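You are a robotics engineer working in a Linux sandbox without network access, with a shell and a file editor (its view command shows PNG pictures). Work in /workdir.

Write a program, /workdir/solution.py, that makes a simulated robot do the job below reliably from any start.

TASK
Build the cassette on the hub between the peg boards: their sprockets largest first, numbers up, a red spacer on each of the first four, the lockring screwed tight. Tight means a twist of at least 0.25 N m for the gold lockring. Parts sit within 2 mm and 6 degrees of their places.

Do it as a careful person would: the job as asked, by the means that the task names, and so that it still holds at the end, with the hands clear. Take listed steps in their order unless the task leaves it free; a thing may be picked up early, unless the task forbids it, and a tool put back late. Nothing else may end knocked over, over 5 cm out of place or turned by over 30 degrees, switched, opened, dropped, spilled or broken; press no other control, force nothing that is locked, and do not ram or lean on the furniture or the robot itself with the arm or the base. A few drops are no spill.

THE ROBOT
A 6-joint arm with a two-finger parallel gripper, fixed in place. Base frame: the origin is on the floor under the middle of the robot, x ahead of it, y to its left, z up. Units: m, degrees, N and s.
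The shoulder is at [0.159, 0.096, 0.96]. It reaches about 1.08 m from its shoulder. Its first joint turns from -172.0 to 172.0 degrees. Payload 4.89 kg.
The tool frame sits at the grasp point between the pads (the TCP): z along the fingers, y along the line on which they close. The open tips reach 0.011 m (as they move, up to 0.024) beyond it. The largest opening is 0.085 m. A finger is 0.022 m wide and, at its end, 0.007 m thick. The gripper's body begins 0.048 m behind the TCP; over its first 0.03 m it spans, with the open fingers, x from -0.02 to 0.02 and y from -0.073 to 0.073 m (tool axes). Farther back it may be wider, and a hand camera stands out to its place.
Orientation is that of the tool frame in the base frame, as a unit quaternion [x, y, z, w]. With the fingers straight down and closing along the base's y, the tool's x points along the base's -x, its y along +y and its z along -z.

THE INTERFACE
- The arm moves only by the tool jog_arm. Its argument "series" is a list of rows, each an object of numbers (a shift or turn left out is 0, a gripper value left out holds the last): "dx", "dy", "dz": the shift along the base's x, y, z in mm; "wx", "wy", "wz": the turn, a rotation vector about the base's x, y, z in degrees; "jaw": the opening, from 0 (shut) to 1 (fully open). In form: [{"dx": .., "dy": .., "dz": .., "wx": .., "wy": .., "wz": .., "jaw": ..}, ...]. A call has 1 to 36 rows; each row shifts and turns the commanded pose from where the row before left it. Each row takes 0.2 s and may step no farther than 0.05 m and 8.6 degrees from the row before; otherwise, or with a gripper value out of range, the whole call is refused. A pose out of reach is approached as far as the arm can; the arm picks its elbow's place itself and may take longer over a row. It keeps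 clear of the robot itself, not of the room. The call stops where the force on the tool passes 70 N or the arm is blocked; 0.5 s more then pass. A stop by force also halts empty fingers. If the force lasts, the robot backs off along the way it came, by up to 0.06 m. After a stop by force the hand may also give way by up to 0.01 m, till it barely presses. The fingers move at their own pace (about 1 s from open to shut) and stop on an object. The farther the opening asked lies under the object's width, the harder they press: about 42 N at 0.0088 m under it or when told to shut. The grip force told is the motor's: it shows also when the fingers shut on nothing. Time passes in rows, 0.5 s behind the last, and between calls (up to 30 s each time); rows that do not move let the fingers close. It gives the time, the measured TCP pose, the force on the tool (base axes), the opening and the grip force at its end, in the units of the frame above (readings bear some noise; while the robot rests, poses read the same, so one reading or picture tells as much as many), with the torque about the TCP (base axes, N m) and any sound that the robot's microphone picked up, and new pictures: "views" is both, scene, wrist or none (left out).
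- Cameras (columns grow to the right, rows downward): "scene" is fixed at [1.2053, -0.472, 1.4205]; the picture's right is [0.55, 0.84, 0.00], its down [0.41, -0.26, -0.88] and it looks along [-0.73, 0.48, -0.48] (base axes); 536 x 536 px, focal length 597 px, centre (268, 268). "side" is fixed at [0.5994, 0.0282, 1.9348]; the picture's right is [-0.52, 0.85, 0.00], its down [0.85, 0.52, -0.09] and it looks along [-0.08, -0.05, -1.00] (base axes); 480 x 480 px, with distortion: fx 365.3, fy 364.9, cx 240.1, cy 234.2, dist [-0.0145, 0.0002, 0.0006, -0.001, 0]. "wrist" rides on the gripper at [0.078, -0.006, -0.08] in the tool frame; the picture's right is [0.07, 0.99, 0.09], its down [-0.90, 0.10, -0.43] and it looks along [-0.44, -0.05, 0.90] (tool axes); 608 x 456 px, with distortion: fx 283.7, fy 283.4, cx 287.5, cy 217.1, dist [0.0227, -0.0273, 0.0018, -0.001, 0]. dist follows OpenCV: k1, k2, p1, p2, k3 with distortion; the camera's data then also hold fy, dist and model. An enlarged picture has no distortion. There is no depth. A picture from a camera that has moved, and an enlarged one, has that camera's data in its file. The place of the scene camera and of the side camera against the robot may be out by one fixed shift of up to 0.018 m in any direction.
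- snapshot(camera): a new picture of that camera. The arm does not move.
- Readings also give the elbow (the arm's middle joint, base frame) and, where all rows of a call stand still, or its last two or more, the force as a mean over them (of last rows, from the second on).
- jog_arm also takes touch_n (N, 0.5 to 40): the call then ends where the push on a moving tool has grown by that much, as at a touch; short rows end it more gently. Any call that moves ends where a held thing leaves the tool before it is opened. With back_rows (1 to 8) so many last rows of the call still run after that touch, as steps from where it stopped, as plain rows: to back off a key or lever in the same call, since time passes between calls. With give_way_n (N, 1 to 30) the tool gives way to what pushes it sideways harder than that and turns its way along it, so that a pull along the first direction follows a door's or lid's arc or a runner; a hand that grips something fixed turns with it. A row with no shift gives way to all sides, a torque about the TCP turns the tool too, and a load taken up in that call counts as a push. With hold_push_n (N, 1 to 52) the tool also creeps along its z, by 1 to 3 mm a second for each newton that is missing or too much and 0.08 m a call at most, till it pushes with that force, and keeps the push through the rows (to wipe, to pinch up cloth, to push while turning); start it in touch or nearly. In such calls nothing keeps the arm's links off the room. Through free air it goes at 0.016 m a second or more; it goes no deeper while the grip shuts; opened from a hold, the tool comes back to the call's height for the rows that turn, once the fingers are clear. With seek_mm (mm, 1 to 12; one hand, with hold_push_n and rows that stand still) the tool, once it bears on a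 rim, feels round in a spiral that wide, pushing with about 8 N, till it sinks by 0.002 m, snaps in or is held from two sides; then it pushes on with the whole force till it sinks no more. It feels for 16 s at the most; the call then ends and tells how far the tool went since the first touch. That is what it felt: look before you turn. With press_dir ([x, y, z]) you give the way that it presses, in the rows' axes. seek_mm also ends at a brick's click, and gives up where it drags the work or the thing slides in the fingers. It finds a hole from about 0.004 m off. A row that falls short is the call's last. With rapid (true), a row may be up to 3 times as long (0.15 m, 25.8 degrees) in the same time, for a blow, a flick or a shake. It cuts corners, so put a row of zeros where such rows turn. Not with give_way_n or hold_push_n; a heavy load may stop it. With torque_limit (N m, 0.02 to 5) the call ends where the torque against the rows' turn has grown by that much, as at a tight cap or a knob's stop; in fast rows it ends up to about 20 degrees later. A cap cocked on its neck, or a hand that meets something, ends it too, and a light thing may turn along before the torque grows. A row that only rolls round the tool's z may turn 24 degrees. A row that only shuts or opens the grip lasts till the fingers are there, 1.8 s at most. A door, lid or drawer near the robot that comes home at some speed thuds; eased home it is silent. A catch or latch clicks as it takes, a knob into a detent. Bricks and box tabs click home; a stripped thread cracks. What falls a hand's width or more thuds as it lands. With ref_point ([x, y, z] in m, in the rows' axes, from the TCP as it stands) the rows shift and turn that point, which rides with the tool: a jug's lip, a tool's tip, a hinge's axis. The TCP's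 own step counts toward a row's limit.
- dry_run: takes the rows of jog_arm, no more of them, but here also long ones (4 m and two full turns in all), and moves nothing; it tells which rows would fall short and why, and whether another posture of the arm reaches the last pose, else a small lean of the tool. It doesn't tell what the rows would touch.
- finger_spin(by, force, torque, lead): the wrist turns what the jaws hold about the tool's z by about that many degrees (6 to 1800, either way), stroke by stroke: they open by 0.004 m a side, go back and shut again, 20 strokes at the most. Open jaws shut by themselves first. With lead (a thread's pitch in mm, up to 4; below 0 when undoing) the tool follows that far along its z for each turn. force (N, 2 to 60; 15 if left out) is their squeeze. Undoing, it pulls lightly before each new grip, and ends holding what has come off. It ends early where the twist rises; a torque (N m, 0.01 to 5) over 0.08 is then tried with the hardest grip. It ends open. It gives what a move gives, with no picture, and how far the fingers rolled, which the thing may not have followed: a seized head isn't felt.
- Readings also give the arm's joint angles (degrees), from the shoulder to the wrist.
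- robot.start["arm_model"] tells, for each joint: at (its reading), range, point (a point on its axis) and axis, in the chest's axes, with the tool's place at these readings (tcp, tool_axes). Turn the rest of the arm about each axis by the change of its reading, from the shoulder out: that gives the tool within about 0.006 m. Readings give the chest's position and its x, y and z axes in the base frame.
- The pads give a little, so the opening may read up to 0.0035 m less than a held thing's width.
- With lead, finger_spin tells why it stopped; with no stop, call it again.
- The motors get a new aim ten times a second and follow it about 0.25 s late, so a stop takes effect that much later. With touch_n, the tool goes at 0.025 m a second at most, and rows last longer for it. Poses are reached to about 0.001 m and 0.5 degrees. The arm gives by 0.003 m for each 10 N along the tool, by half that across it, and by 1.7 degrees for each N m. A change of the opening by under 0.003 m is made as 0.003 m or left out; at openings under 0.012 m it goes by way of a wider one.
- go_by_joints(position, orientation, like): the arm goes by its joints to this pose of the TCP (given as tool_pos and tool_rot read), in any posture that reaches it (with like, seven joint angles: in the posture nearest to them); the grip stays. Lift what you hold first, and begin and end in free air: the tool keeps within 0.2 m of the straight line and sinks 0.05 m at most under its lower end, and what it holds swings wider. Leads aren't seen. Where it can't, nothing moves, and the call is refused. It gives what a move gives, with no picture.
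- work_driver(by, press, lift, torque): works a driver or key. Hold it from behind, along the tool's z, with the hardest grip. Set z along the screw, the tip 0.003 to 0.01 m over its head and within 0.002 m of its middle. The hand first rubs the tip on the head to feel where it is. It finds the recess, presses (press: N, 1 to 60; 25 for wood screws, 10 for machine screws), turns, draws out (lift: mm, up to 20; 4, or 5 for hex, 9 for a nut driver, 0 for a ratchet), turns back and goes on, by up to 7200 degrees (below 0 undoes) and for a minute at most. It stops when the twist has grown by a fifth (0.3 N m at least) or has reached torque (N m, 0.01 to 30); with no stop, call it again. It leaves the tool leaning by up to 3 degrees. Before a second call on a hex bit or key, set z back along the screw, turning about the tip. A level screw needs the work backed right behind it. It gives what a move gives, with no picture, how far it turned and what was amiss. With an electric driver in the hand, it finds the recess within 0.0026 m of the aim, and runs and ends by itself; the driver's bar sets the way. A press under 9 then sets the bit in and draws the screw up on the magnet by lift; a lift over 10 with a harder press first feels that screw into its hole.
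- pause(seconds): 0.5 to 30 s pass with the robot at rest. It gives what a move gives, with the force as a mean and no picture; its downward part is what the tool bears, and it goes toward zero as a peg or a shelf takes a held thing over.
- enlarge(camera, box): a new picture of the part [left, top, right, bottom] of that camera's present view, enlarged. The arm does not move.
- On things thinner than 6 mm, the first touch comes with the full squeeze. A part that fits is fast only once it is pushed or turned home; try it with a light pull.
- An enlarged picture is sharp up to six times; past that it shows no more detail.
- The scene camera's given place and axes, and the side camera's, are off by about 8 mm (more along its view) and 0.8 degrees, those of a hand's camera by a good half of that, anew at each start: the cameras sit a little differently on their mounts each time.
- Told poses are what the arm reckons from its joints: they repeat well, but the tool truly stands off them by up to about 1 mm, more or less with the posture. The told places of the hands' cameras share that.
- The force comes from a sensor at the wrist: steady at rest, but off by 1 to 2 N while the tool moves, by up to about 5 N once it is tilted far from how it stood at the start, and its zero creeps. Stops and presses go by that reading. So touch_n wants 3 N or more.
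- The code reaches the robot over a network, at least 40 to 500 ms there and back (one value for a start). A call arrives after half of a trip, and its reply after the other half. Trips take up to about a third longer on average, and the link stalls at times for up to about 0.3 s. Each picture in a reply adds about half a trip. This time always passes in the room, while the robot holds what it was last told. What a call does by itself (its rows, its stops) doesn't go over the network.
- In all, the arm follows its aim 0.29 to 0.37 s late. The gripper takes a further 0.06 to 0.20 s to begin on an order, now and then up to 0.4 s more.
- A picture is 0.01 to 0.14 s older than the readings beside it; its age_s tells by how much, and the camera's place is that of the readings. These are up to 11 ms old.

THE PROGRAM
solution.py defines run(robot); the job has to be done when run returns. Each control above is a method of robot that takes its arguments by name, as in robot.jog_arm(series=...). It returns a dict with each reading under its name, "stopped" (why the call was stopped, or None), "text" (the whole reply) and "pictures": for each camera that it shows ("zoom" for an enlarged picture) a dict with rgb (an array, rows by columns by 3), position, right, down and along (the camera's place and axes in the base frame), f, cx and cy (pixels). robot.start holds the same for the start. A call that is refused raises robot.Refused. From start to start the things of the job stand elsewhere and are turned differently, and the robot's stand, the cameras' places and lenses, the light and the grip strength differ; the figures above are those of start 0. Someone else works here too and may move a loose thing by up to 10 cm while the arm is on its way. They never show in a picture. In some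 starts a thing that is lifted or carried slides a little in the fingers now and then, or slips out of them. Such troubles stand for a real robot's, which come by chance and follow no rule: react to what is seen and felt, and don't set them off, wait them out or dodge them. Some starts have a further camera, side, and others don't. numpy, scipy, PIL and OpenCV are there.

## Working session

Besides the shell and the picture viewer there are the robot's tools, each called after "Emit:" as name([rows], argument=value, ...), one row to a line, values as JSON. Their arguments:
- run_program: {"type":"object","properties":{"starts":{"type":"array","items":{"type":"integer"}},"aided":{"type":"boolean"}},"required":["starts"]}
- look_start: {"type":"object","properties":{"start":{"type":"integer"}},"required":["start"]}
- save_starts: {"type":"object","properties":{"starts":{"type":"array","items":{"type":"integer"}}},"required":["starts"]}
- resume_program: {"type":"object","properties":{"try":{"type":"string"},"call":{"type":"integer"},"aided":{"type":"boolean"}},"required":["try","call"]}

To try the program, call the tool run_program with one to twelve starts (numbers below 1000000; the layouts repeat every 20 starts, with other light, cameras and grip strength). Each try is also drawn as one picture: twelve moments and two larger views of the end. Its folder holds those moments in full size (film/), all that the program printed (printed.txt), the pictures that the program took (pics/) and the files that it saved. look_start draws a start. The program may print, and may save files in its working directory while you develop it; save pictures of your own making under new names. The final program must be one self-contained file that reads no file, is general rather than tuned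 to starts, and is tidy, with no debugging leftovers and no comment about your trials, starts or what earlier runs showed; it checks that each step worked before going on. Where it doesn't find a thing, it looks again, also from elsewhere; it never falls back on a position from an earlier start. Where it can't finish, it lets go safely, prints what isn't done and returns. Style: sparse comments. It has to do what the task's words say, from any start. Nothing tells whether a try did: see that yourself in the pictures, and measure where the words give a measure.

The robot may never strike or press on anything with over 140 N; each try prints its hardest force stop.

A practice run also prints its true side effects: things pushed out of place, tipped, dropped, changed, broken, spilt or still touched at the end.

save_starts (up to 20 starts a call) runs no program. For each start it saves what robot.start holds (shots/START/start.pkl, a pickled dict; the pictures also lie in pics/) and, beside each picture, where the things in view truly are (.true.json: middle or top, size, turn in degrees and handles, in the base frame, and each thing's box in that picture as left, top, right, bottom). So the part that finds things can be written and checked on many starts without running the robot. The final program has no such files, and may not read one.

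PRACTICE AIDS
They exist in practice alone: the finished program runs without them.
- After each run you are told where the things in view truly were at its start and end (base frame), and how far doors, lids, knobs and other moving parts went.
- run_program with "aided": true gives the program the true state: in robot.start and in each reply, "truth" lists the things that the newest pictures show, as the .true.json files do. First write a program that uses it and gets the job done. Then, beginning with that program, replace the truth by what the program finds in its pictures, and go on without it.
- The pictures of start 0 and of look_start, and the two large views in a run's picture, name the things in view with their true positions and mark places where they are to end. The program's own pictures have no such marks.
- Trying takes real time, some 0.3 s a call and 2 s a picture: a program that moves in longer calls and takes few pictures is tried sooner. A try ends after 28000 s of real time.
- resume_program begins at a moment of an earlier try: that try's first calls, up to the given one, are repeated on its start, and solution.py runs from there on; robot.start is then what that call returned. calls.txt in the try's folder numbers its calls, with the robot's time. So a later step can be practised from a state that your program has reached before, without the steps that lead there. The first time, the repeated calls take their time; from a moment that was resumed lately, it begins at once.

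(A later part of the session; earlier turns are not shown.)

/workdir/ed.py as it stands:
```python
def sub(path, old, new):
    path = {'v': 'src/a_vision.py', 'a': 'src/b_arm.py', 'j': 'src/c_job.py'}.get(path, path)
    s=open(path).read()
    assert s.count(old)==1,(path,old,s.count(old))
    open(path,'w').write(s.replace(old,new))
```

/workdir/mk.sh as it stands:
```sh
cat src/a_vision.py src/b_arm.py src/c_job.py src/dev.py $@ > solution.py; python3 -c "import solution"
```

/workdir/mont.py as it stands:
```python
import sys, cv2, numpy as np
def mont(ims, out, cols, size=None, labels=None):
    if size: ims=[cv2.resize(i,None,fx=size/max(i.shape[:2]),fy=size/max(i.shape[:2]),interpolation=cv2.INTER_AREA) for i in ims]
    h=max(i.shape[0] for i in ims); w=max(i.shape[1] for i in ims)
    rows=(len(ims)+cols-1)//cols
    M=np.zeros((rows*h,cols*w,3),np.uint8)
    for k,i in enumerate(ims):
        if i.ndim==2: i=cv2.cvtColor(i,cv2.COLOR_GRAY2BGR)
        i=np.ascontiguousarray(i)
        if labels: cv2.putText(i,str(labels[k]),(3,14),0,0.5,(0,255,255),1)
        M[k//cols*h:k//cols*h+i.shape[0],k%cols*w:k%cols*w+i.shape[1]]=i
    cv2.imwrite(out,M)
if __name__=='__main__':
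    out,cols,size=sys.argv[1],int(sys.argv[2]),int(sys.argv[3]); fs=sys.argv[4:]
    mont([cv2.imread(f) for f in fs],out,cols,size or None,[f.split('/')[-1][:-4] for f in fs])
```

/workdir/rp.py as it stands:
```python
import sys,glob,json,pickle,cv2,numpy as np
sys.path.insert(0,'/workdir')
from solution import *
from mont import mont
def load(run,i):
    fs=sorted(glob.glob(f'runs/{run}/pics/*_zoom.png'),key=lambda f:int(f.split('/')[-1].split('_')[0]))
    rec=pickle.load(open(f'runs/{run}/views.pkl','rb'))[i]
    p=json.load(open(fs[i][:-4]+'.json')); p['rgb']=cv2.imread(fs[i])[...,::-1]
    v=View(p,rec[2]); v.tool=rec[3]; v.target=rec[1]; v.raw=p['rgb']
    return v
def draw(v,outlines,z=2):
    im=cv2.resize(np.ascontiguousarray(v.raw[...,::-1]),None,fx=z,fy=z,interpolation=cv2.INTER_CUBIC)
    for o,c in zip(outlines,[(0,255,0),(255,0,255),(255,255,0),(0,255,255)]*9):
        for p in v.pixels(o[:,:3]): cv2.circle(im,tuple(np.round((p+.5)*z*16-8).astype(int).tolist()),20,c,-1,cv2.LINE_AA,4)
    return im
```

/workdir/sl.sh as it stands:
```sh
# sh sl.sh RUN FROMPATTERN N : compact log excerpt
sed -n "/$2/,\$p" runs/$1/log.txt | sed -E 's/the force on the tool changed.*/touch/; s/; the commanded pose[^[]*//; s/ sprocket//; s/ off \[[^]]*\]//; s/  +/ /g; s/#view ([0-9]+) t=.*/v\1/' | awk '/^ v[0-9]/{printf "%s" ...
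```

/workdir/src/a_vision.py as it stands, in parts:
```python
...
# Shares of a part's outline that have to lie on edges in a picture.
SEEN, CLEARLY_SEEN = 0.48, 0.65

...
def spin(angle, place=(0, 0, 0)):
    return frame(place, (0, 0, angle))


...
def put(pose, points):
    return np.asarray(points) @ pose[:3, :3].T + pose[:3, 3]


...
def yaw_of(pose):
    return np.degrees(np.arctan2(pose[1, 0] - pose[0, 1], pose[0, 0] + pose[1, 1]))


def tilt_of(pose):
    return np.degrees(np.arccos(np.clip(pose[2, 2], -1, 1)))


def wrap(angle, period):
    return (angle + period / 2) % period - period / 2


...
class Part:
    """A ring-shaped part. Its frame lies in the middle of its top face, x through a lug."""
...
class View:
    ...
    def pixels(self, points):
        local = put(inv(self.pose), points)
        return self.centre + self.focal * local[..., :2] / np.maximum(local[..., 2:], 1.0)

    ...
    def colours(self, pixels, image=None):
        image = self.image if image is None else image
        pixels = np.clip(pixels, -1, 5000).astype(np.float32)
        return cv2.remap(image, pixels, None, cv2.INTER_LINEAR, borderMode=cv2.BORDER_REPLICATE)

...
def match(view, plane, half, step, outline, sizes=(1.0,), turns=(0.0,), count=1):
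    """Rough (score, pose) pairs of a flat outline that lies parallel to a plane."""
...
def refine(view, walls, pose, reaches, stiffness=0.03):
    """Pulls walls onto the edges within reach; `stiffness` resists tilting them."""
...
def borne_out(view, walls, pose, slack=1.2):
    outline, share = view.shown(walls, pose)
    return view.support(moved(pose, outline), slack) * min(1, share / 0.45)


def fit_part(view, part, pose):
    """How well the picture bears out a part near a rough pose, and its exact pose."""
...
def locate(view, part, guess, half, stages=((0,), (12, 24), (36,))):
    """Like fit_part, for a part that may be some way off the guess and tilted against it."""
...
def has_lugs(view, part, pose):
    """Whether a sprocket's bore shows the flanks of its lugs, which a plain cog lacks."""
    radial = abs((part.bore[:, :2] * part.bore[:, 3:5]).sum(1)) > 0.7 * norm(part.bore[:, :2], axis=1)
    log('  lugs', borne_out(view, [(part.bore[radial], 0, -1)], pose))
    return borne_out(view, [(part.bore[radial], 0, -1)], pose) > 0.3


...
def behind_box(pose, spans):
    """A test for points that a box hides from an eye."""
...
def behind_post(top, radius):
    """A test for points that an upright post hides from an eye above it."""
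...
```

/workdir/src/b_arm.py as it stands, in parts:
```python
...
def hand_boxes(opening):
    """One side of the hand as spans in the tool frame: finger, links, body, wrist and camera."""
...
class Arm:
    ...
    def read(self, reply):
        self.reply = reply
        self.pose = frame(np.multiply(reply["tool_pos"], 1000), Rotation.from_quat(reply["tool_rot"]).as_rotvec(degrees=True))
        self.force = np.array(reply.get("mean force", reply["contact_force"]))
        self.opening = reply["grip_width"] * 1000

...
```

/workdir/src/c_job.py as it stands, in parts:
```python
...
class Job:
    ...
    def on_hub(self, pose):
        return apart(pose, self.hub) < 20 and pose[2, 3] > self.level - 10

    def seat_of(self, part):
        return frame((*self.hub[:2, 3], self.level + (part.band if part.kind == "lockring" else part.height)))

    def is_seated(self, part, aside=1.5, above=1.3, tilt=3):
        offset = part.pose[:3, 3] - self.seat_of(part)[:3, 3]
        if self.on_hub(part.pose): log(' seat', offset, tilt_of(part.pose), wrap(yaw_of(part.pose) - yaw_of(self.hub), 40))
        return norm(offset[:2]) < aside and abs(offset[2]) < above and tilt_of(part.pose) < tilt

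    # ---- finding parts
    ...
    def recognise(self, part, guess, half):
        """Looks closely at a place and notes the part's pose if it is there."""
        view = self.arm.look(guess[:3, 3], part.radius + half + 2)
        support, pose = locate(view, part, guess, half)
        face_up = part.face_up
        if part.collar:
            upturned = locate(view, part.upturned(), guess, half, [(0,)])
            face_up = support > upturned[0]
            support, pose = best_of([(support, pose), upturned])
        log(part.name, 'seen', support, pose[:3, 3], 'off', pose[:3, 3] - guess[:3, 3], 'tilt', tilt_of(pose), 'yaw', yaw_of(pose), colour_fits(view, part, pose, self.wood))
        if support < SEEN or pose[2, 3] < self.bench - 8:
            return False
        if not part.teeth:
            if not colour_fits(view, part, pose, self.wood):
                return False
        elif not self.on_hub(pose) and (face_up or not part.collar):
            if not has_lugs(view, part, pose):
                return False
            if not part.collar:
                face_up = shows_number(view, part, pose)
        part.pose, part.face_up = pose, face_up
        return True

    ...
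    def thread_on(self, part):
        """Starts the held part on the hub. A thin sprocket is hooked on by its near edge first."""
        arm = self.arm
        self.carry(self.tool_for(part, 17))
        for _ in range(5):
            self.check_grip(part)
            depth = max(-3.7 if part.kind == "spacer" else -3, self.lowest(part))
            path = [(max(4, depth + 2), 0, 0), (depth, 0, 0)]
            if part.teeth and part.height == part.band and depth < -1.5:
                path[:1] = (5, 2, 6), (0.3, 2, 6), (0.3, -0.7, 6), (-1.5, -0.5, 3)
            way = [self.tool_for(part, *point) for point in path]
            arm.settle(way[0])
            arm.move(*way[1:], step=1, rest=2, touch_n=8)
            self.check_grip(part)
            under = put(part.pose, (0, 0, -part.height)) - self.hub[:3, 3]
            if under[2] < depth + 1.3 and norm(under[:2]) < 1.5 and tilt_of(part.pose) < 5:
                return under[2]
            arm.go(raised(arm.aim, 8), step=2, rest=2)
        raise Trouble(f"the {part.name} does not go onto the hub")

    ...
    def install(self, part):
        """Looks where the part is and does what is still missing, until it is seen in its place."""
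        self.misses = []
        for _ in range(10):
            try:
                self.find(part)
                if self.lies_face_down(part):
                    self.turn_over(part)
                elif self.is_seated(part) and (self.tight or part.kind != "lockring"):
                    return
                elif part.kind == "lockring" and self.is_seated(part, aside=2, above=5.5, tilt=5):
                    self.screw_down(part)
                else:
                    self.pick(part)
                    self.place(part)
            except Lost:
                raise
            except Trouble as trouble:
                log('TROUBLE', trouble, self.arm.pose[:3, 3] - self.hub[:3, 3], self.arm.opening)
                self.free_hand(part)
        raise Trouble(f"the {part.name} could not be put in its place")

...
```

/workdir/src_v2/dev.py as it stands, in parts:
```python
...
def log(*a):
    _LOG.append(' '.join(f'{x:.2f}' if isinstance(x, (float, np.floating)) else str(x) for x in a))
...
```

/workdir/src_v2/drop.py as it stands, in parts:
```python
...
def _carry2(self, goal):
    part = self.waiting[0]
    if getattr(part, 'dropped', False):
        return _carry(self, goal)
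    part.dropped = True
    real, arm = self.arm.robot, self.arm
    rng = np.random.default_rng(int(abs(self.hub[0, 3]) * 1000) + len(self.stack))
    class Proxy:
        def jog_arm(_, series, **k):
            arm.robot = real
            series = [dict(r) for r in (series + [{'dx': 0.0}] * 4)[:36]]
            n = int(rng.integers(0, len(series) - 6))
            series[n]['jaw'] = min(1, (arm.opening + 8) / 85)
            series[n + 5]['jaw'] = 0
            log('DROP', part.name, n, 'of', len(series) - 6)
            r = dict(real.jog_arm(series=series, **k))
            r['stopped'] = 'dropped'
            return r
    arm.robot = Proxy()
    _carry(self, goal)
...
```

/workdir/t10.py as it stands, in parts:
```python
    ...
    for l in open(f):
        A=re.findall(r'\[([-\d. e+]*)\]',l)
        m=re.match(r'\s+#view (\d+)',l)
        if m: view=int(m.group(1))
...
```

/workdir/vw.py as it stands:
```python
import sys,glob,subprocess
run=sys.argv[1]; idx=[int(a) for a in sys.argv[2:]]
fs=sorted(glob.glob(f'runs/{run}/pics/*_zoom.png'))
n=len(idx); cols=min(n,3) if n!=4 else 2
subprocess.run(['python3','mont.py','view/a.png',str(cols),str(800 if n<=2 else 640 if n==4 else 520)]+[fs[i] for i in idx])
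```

```bash
cd /workdir && sh sl.sh 019_start41 '^spline' 22; sh sl.sh 019_start41 'SEARCH' 22
```

```text
spline 24.00 [4.25, 3.75, 4.5, 3.25, 4.5, 4.0]
 v11sightings [('spa', 0.92, 522, -472, 898), ('spa', 0.92, 504, -633, 898), ('loc', 0.85, 517, -331, 888), ('spa', 0.8, 517, -543, 907), ('17T', 0.78, 631, -509, 898), (
 v12spacer seen 0.90 [ 522.76 -472.11 901.92] tilt 2.17 yaw 0.04 True
 v13spacer seen 0.91 [ 503.98 -632. 902.66] tilt 0.11 yaw -0.01 True
 v14lockring seen 0.81 [ 516.86 -335.03 896.38] tilt 0.07 yaw 0.03 True
 v15spacer seen 0.85 [ 517.58 -543.32 903.28] tilt 0.49 yaw 0.00 True
 v1617T seen 0.80 [ 629.7 -508.57 902.4 ] tilt 0.12 yaw 102.48 True
 lugs 0.85; ink 2.37; v1719T seen 0.76 [ 611.48 -639.51 929.56] tilt 0.16 yaw 79.66 True
 lugs 0.78; ink 1.98; v1811T seen 0.33 [ 733.89 -563.38 939.72] tilt 36.35 yaw -177.59 True
 v19sightings [('spa', 0.87, 558, -197, 898), ('11T', 0.74, 565, -115, 907), ('15T', 0.63, 666, -169, 907), ('21T', 0.46, 684, -39, 931), ('13T', 0.41, 575, -31, 898), ('
 v20spacer seen 0.87 [ 557.19 -195.22 903. ] tilt 0.27 yaw -0.00 True
 v2111T seen 0.74 [ 565.41 -114.14 906.3 ] tilt 0.59 yaw -94.11 True
 lugs 0.77; v2215T seen 0.66 [ 668.68 -169.55 902.61] tilt 0.28 yaw 92.79 True
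 lugs 0.71; ink 4.00; v2321T seen 0.70 [685.62 -38.45 929.45] tilt 0.26 yaw 76.55 True
 lugs 0.73; ink 1.41; v24sightings [('13T', 0.39, 625, -496, 907)]
inventory 10
 v2521T seen 0.71 [685.65 -38.16 929.39] tilt 0.32 yaw 76.53 True
 lugs 0.71; ink 1.37; grasp 0.19 depth 11.02 heading 1.53 tilt 0.32 ground 7.67
 v2621T seen 0.75 [686.11 -38.13 928.87] tilt 0.13 yaw 76.52 True
 lugs 0.69; ink 1.50; at [ 0.28 -2.36 0.49] [0.1 0.2 0.9] room 2.35
 shut 82.80 expect 82.85 [0.01 0.21 1.63] 38.90
 v27 hand 0.76 [ 0.01 0.04 -0.26] [-0.29 -0.08 -0.02] w 82.80 vs hub [ 0.15 -0.04 18.83] 0.32 F [-0.27 0.44 -0.25]
SEARCH 13T
 v6513T seen 0.27 [ 624.46 -311.51 979.27] tilt 3.51 yaw 99.81 True
 v6613T seen 0.21 [ 623.55 -312.48 975.06] tilt 37.54 yaw -83.59 False
 v6713T seen 0.28 [ 629.14 -308.97 976.45] tilt 11.96 yaw 79.65 True
 v68sightings []
 v69sightings [('13T', 0.33, 637, -309, 955)]
 v7013T seen 0.31 [ 642.18 -307.86 945.63] tilt 26.55 yaw -113.43 False
 v71sightings [('13T', 0.45, 742, -564, 931), ('13T', 0.31, 767, -416, 931)]
 v7213T seen 0.31 [ 742.01 -564.44 931.67] tilt 1.08 yaw -131.59 True
 v7313T seen 0.36 [ 780.49 -402.02 904.98] tilt 14.42 yaw 165.21 True
 v74sightings [('13T', 0.41, 575, -31, 898), ('13T', 0.36, 787, -170, 898), ('13T', 0.34, 626, -310, 907), ('13T', 0.32, 568, -111, 898)]
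 v7513T seen 0.72 [573.85 -32.11 902.2 ] tilt 0.21 yaw -94.05 True
 lugs 0.65; ink 3.18; v7613T seen 0.69 [573.63 -32. 902.35] tilt 0.28 yaw -94.16 True
 lugs 0.77; ink 3.50; grasp 1.36 depth 7.50 heading 10.84 tilt 0.28 ground 7.67
 v7713T seen 0.65 [574.01 -31.98 901.66] tilt 0.08 yaw -94.04 True
 lugs 0.58; ink 2.89; at [ 0.11 0.11 -0.04] [0.3 0.5 0.6] room 8.96
 shut 52.40 expect 52.24 [0.26 0.36 0.45] 39.00
 v78 hand 0.72 [-0.03 0.06 0.14] [-0.09 0.12 -0.06] w 52.40 vs hub [ 0.12 0.25 18.33] 0.25 F [ 0.16 0.47 -0.29]
 v79 hand 0.77 [-0.09 -0.01 0.12] [-0.15 -0.03 -0.13] w 52.40 vs hub [ 0.34 0.23 -0.84] 0.12 F [-0.85 0.13 0.37]
 down -4.68 [ 0.39 0.05 -0.33] [ 0. -0.1 0.1]
 v8013T seen 0.58 [ 630.38 -314.91 979.79] tilt 0.21 yaw -96.26 True
 seat [0.22 0.13 0.45] 0.21 -0.26
```

```bash
cd /workdir && python3 vw.py 019_start41 19 80; cat > st.py <<'E'
import re,glob,sys,numpy as np,collections
S=collections.defaultdict(list)
for f in sorted(sum([glob.glob(f'runs/{a}_start*/log.txt') for a in sys.argv[1:]],[])):
    run=f.split('/')[1][9:]; L=open(f).read().split('\n')
    for k,l in enumerate(L):
        m=re.match(r'(.*) seen ([\d.]+)',l)
        if m: name=m.group(1)[:3]
        if m and L[k+1].startswith(' seat'): S['seat'].append((float(m.group(2)),name,run))
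        elif m and float(m.group(2))>=.48: S['seen'].append((float(m.group(2)),name,run))
        elif m: S['false'].append((-float(m.group(2)),name,run))
        for key in ('  lugs','  ink',' hand'):
            if l.startswith(key): S[key].append((float(l.split()[1]),name,run))
        if l.startswith('hub'): S['flange'].append((float(l.split()[1]),run)); S['hub'].append((float(l.split()[2]),run))
        if l.startswith('blue'): S['blue'].append((float(l.split(']')[1].split()[0]),run))
for k,v in S.items(): print(k,len(v),' '.join('/'.join(map(str,x)) for x in sorted(v)[:9]))
E
python3 st.py 009 019
```

```text
blue 28 0.2/50 0.23/18 0.28/47 0.28/50 0.35/42 0.71/18 0.81/45 0.82/5 0.83/46
flange 24 0.97/12 0.97/13 0.97/15 0.97/18 0.97/19 0.97/42 0.97/43 0.97/45 0.97/46
hub 24 0.67/19 0.68/40 0.68/47 0.72/42 0.72/45 0.73/17 0.75/12 0.75/15 0.75/41
seen 879 0.48/21T/40 0.49/19T/14 0.5/21T/18 0.52/19T/47 0.54/15T/17 0.54/17T/17 0.54/19T/12 0.55/19T/6 0.56/17T/12
  lugs 509 0.11/21T/18 0.19/21T/40 0.2/19T/14 0.21/19T/12 0.23/19T/47 0.37/19T/15 0.39/19T/42 0.4/19T/45 0.41/19T/40
 hand 558 0.6/11T/40 0.6/11T/47 0.61/11T/12 0.62/11T/41 0.62/11T/41 0.63/11T/19 0.63/11T/40 0.63/11T/42 0.63/11T/44
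seat 229 0.49/17T/47 0.52/17T/40 0.53/15T/47 0.54/19T/40 0.55/17T/49 0.55/19T/47 0.56/15T/40 0.56/17T/41 0.57/13T/47
false 27 -0.47/19T/45 -0.47/21T/18 -0.47/21T/46 -0.47/21T/48 -0.47/spa/17 -0.44/19T/5 -0.43/19T/42 -0.42/21T/15 -0.37/13T/49
  ink 180 1.26/21T/47 1.27/21T/49 1.29/21T/45 1.34/21T/43 1.35/21T/47 1.37/21T/41 1.37/21T/49 1.38/21T/44 1.38/21T/50
```

View /workdir/view/a.png

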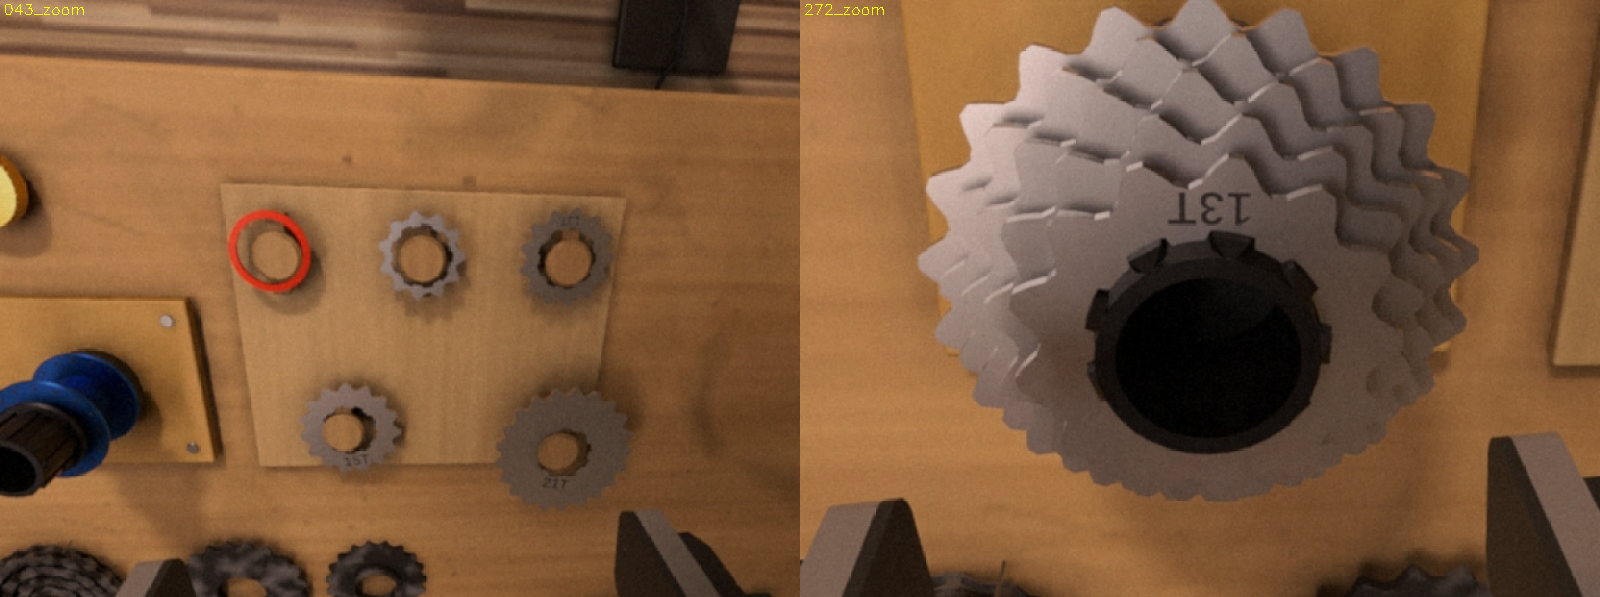

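```bash
cd /workdir && cat > t11.py <<'E'
from rp import *
import re
from multiprocessing import Pool
ORDER=[21,0,19,0,17,0,15,0,13,11,-1]
def mk(t,s): return Part('sprocket',s,t) if t>0 else Part('spacer' if t==0 else 'lockring',s)
A_,B_=[],[]
for f in sorted(glob.glob('runs/009_start*/log.txt')+glob.glob('runs/019_start*/log.txt')+glob.glob('runs/012_start*/log.txt')):
    run=f.split('/')[1]; n=0
    for l in open(f):
        A=re.findall(r'\[([-\d. e+]*)\]',l)
        m=re.match(r'\s+#view (\d+)',l)
        if m: view=int(m.group(1))
        if l.startswith('hub'): top=np.array(A[1].split(),float); s=float(l.split()[-1])
        if l.startswith('spline'): hy=float(l.split()[1])
        m=re.match(r'(.*) seen ([\d.]+).*tilt ([\d.]+) yaw ([-\d.]+)',l)
        if m:
            p=np.array(A[0].split(),float)
            if 'T' in m.group(1) and float(m.group(2))>.4 and norm((p-top)[:2])>25 and float(m.group(3))<4:
                B_.append((run,view,int(l[:2]),p,float(m.group(4)),s,top,float(m.group(2))))
        if l.startswith('DONE'):
            n+=1
            if n<11 and run[:3]!='012': A_.append((run,view,ORDER[n],p,hy,s,top))
def prep(run,i,top,s,w):
    v=load(run,i); v.blinds=[behind_post(top,16.3*s)]+[behind_box(v.tool@spin(side),box) for side in (0,180) for box in hand_boxes(w)[:2]]; return v
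def fa(r):
    run,i,t,p,hy,s,top=r; part=mk(t,s); v=prep(run,i,top,s,70)
    g=spin(hy,(*top[:2],p[2]+(part.band if t<0 else part.height)))
    a=fit_part(v,part,g); b=locate(v,part,g,18)
    ok=lambda P: bool(norm((P-g)[:2,3])<1.5 and abs((P-g)[2,3])<1.3 and tilt_of(P)<3)
    return t,round(a[0],2),ok(a[1]),round(b[0],2),ok(b[1]),run,i
def fb(r):
    run,i,t,p,y,s,top,sup=r; part=mk(t,s); v=prep(run,i,top,s,85)
    P=refine(v,part.walls,spin(y,p),(.5,.3))
    radial = abs((part.bore[:, :2] * part.bore[:, 3:5]).sum(1)) > 0.7 * norm(part.bore[:, :2], axis=1)
    sh=np.log(v.colours(v.pixels(put(P,part.face))[None])[0].mean(1)+8)
    return run,i,t,sup,round(p[2]-top[2]+106*s),round(borne_out(v,[(part.bore[radial],0,-1)],P),2),round(borne_out(v,[(part.bore,0,-1)],P),2),round(float(np.median(abs(sh-np.roll(sh,3)))),3)
with Pool(2) as P:
    RB=P.map(fb,B_); RA=P.map(fa,A_)
pickle.dump((RA,RB),open('t11.pkl','wb'))
print('absent part, fit at seat:',sorted([r for r in RA if r[2]],key=lambda r:-r[1])[:6])
print('absent part, best anywhere:',sorted(RA,key=lambda r:-r[3])[:6])
for r in sorted(RB,key=lambda r:r[6])[:44]: print(*r)
E
OMP_NUM_THREADS=1 timeout 570 python3 t11.py
```

```text
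(no output)
```

```bash
cd /workdir; ls -la t11.pkl 2>&1; pgrep -fa t11.py; pkill -f "python3 t11.py"; sed -i 's/b=locate(v,part,g,18)/b=locate(v,part,g,18,[(0,)])/; s/RB=P.map(fb,B_); RA=P.map(fa,A_)/RB=P.map(fb,B_); print(len(RB),len(A_),flush=True); RA=P.map(fa,A_)/' t11.py
```

```text
ls: cannot access 't11.pkl': No such file or directory
```

```bash
cd /workdir && sed -i 's/b=locate(v,part,g,18)$/b=locate(v,part,g,18,[(0,)])/' t11.py; grep -c '\[(0,)\]' t11.py; time OMP_NUM_THREADS=1 OPENBLAS_NUM_THREADS=1 python3 t11.py
```

```text
1
1141 240
absent part, fit at seat: [(-1, 0.24, True, 0.24, True, '019_start49', 74), (-1, 0.23, True, 0.23, True, '019_start41', 85), (-1, 0.21, True, 0.22, False, '019_start43', 74), (19, 0.19, True, 0.23, False, '019_start46', 34), (19, 0.18, True, 0.2, False, '019_start40', 34), (19, 0.18, True, 0.23, False, '019_start47', 35)]
absent part, best anywhere: [(0, 0.2, False, 0.39, False, '019_start50', 60), (0, 0.22, False, 0.36, False, '019_start40', 49), (0, 0.22, False, 0.35, False, '009_start14', 49), (0, 0.19, False, 0.35, False, '019_start50', 50), (0, 0.25, False, 0.34, False, '009_start19', 52), (0, 0.24, False, 0.33, False, '019_start45', 59)]
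009_start18 19 21 0.47 25 0.09 0.13 0.188
019_start42 21 19 0.43 46 0.14 0.14 0.125
009_start18 23 21 0.5 24 0.11 0.15 0.155
012_start23 20 21 0.49 33 0.12 0.15 0.142
009_start15 18 21 0.42 4 0.13 0.17 0.159
009_start5 22 19 0.44 13 0.13 0.18 0.119
009_start14 21 19 0.49 36 0.2 0.19 0.142
012_start22 22 19 0.41 53 0.13 0.19 0.12
019_start48 17 21 0.47 49 0.15 0.19 0.17
012_start25 22 19 0.48 14 0.19 0.2 0.137
019_start40 23 21 0.48 44 0.19 0.2 0.136
012_start26 35 21 0.41 22 0.26 0.21 0.139
012_start26 17 21 0.41 22 0.16 0.22 0.106
012_start26 44 21 0.44 24 0.19 0.23 0.179
019_start46 18 21 0.47 22 0.27 0.23 0.151
012_start20 22 21 0.49 43 0.25 0.24 0.132
012_start25 55 19 0.46 14 0.19 0.24 0.177
012_start36 20 19 0.46 18 0.21 0.24 0.142
019_start45 22 19 0.47 14 0.25 0.3 0.141
019_start47 24 19 0.52 10 0.24 0.32 0.124
009_start12 19 19 0.54 33 0.21 0.35 0.148
012_start22 112 17 0.79 4 0.4 0.42 0.07
012_start22 223 13 0.51 14 0.32 0.47 0.029
012_start26 164 13 0.55 11 0.4 0.55 0.017
012_start20 125 19 0.69 51 0.41 0.56 0.047
012_start22 80 19 0.56 10 0.39 0.56 0.031
012_start26 160 13 0.55 11 0.43 0.56 0.018
012_start24 48 21 0.54 9 0.53 0.58 0.023
009_start15 38 19 0.7 51 0.37 0.59 0.058
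012_start26 70 19 0.68 51 0.42 0.59 0.048
019_start40 36 19 0.71 51 0.41 0.59 0.043
009_start5 26 21 0.74 49 0.48 0.61 0.044
012_start26 162 13 0.52 10 0.47 0.62 0.047
012_start31 79 17 0.66 10 0.5 0.62 0.045
019_start42 37 19 0.7 48 0.39 0.62 0.026
009_start5 36 19 0.69 49 0.4 0.63 0.039
009_start8 35 19 0.72 51 0.44 0.63 0.054
019_start48 37 19 0.72 50 0.45 0.63 0.049
009_start6 36 19 0.73 51 0.46 0.64 0.034
012_start20 270 15 0.67 10 0.62 0.64 0.042
012_start20 384 11 0.53 6 0.4 0.64 0.047
012_start25 167 13 0.58 10 0.44 0.64 0.022
019_start45 36 19 0.7 49 0.4 0.64 0.037
009_start17 26 21 0.76 51 0.58 0.65 0.047
real	1m31.091s
user	2m54.064s
sys	0m3.163s
```

```bash
cd /workdir && python3 - <<'E'
from ed import sub
sub('v','SEEN, CLEARLY_SEEN = 0.48, 0.65','FAINTLY_SEEN, SEEN, CLEARLY_SEEN = 0.36, 0.48, 0.65')
sub('v','''    log('  lugs', borne_out(view, [(part.bore[radial], 0, -1)], pose))
    return borne_out(view, [(part.bore[radial], 0, -1)], pose) > 0.3
''','''    log('  lugs', np.mean([borne_out(view, [(outline, 0, -1)], pose) for outline in (part.bore, part.bore[radial])]))
    return np.mean([borne_out(view, [(outline, 0, -1)], pose) for outline in (part.bore, part.bore[radial])]) > FAINTLY_SEEN
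''')
sub('j','''    def is_seated(self, part, aside=1.5, above=1.3, tilt=3):
        offset = part.pose[:3, 3] - self.seat_of(part)[:3, 3]
        if self.on_hub(part.pose): log(' seat', offset, tilt_of(part.pose), wrap(yaw_of(part.pose) - yaw_of(self.hub), 40))
        return norm(offset[:2]) < aside and abs(offset[2]) < above and tilt_of(part.pose) < tilt
''','''    def is_seated(self, part, pose, aside=1.5, above=1.3, tilt=3):
        offset = (pose - self.seat_of(part))[:3, 3]
        if self.on_hub(pose) and pose is part.pose and tilt == 3: log(' seat', offset, tilt_of(pose), wrap(yaw_of(pose) - yaw_of(self.hub), 40))
        return norm(offset[:2]) < aside and abs(offset[2]) < above and tilt_of(pose) < tilt
''')
sub('j','if support < SEEN or pose[2, 3] < self.bench - 8:','if support < (FAINTLY_SEEN if self.is_seated(part, pose) else SEEN) or pose[2, 3] < self.bench - 8:')
sub('j','self.is_seated(part) and','self.is_seated(part, part.pose) and')
sub('j','self.is_seated(part, aside=2','self.is_seated(part, part.pose, aside=2')
sub('src/drop.py',"if getattr(part, 'dropped', False):","if getattr(part, 'dropped', False) or (part.kind != 'lockring' and (len(self.stack) + int(self.hub[0, 3])) % 3):")
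E
sh mk.sh src/drop.py; cat dr.py | head -40
```

```text
import sys,re,glob
import numpy as np
def arr(s): return np.array(s.split(),float)
only=len(sys.argv)>2
K={'has moved':'mv','finger landed':'land','fingers missed':'miss','not seen in':'unseen','left the tool':'left','as much as was':'touch','out of reach':'reach','does not go':'nogo','dropped':'','force on the tool passed':'F70','blocked':'blocked'}
for d in sorted(glob.glob(f'runs/{sys.argv[1]}*')):
    L=open(d+'/log.txt').read().split('\n'); print('==',d[5:]); ev=None; oks=[]
    for l in L:
        A=re.findall(r'\[([-\d. e+]*)\]',l)
        m=re.match(r'\s+#view (\d+)',l)
        if m: view=m.group(1)
        if l.startswith('hub'): hub=arr(A[1]); hub[2]-=106*float(l.split()[-1])
        m=re.match(r'.* seen ([\d.]+) .*tilt ([\d.]+)',l)
        if m and float(m.group(1))>0.48: last=f'v{view} {(arr(A[0])-hub).round().astype(int).tolist()} t{float(m.group(2)):.0f} s{m.group(1)[1:]}'.replace(', ',','); lz=f'z{(arr(A[0])-hub)[2]:.0f}t{float(m.group(2)):.0f}'
        if l.startswith('DROP'): ev=[l.split()[1][:3]+f' {l.split()[-3]}/{l.split()[-1]}']; first=True
        if ev is None: continue
        if l.startswith(' grasp') and first: ev.append(last); first=False; z=lz
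        if l.startswith('FLIP'): ev.append('FL' if 'spot' not in l else 'SP')
        if l.startswith('TROUBLE'): ev.append(next((v for k,v in K.items() if k in l),l[8:40]))
        if l.startswith('CRASH'): ev.append('FAIL' if 'could not' in l else 'LOST')
        if l.startswith('DONE'):
            ev=[e for e in ev if e]
            if len(ev)<=2 and ev[-1] not in('LOST','FAIL'): oks.append(ev[0][:3]+(z if len(ev)==2 else 'hub'))
            else:
                o=[]
                for e in ev:
                    if o and o[-1][0]==e: o[-1][1]+=1
                    else: o.append([e,1])
                print('  ',' '.join(e+(f'*{n}' if n>1 else '') for e,n in o))
            ev=None
    print('   ok:',' '.join(oks))
```

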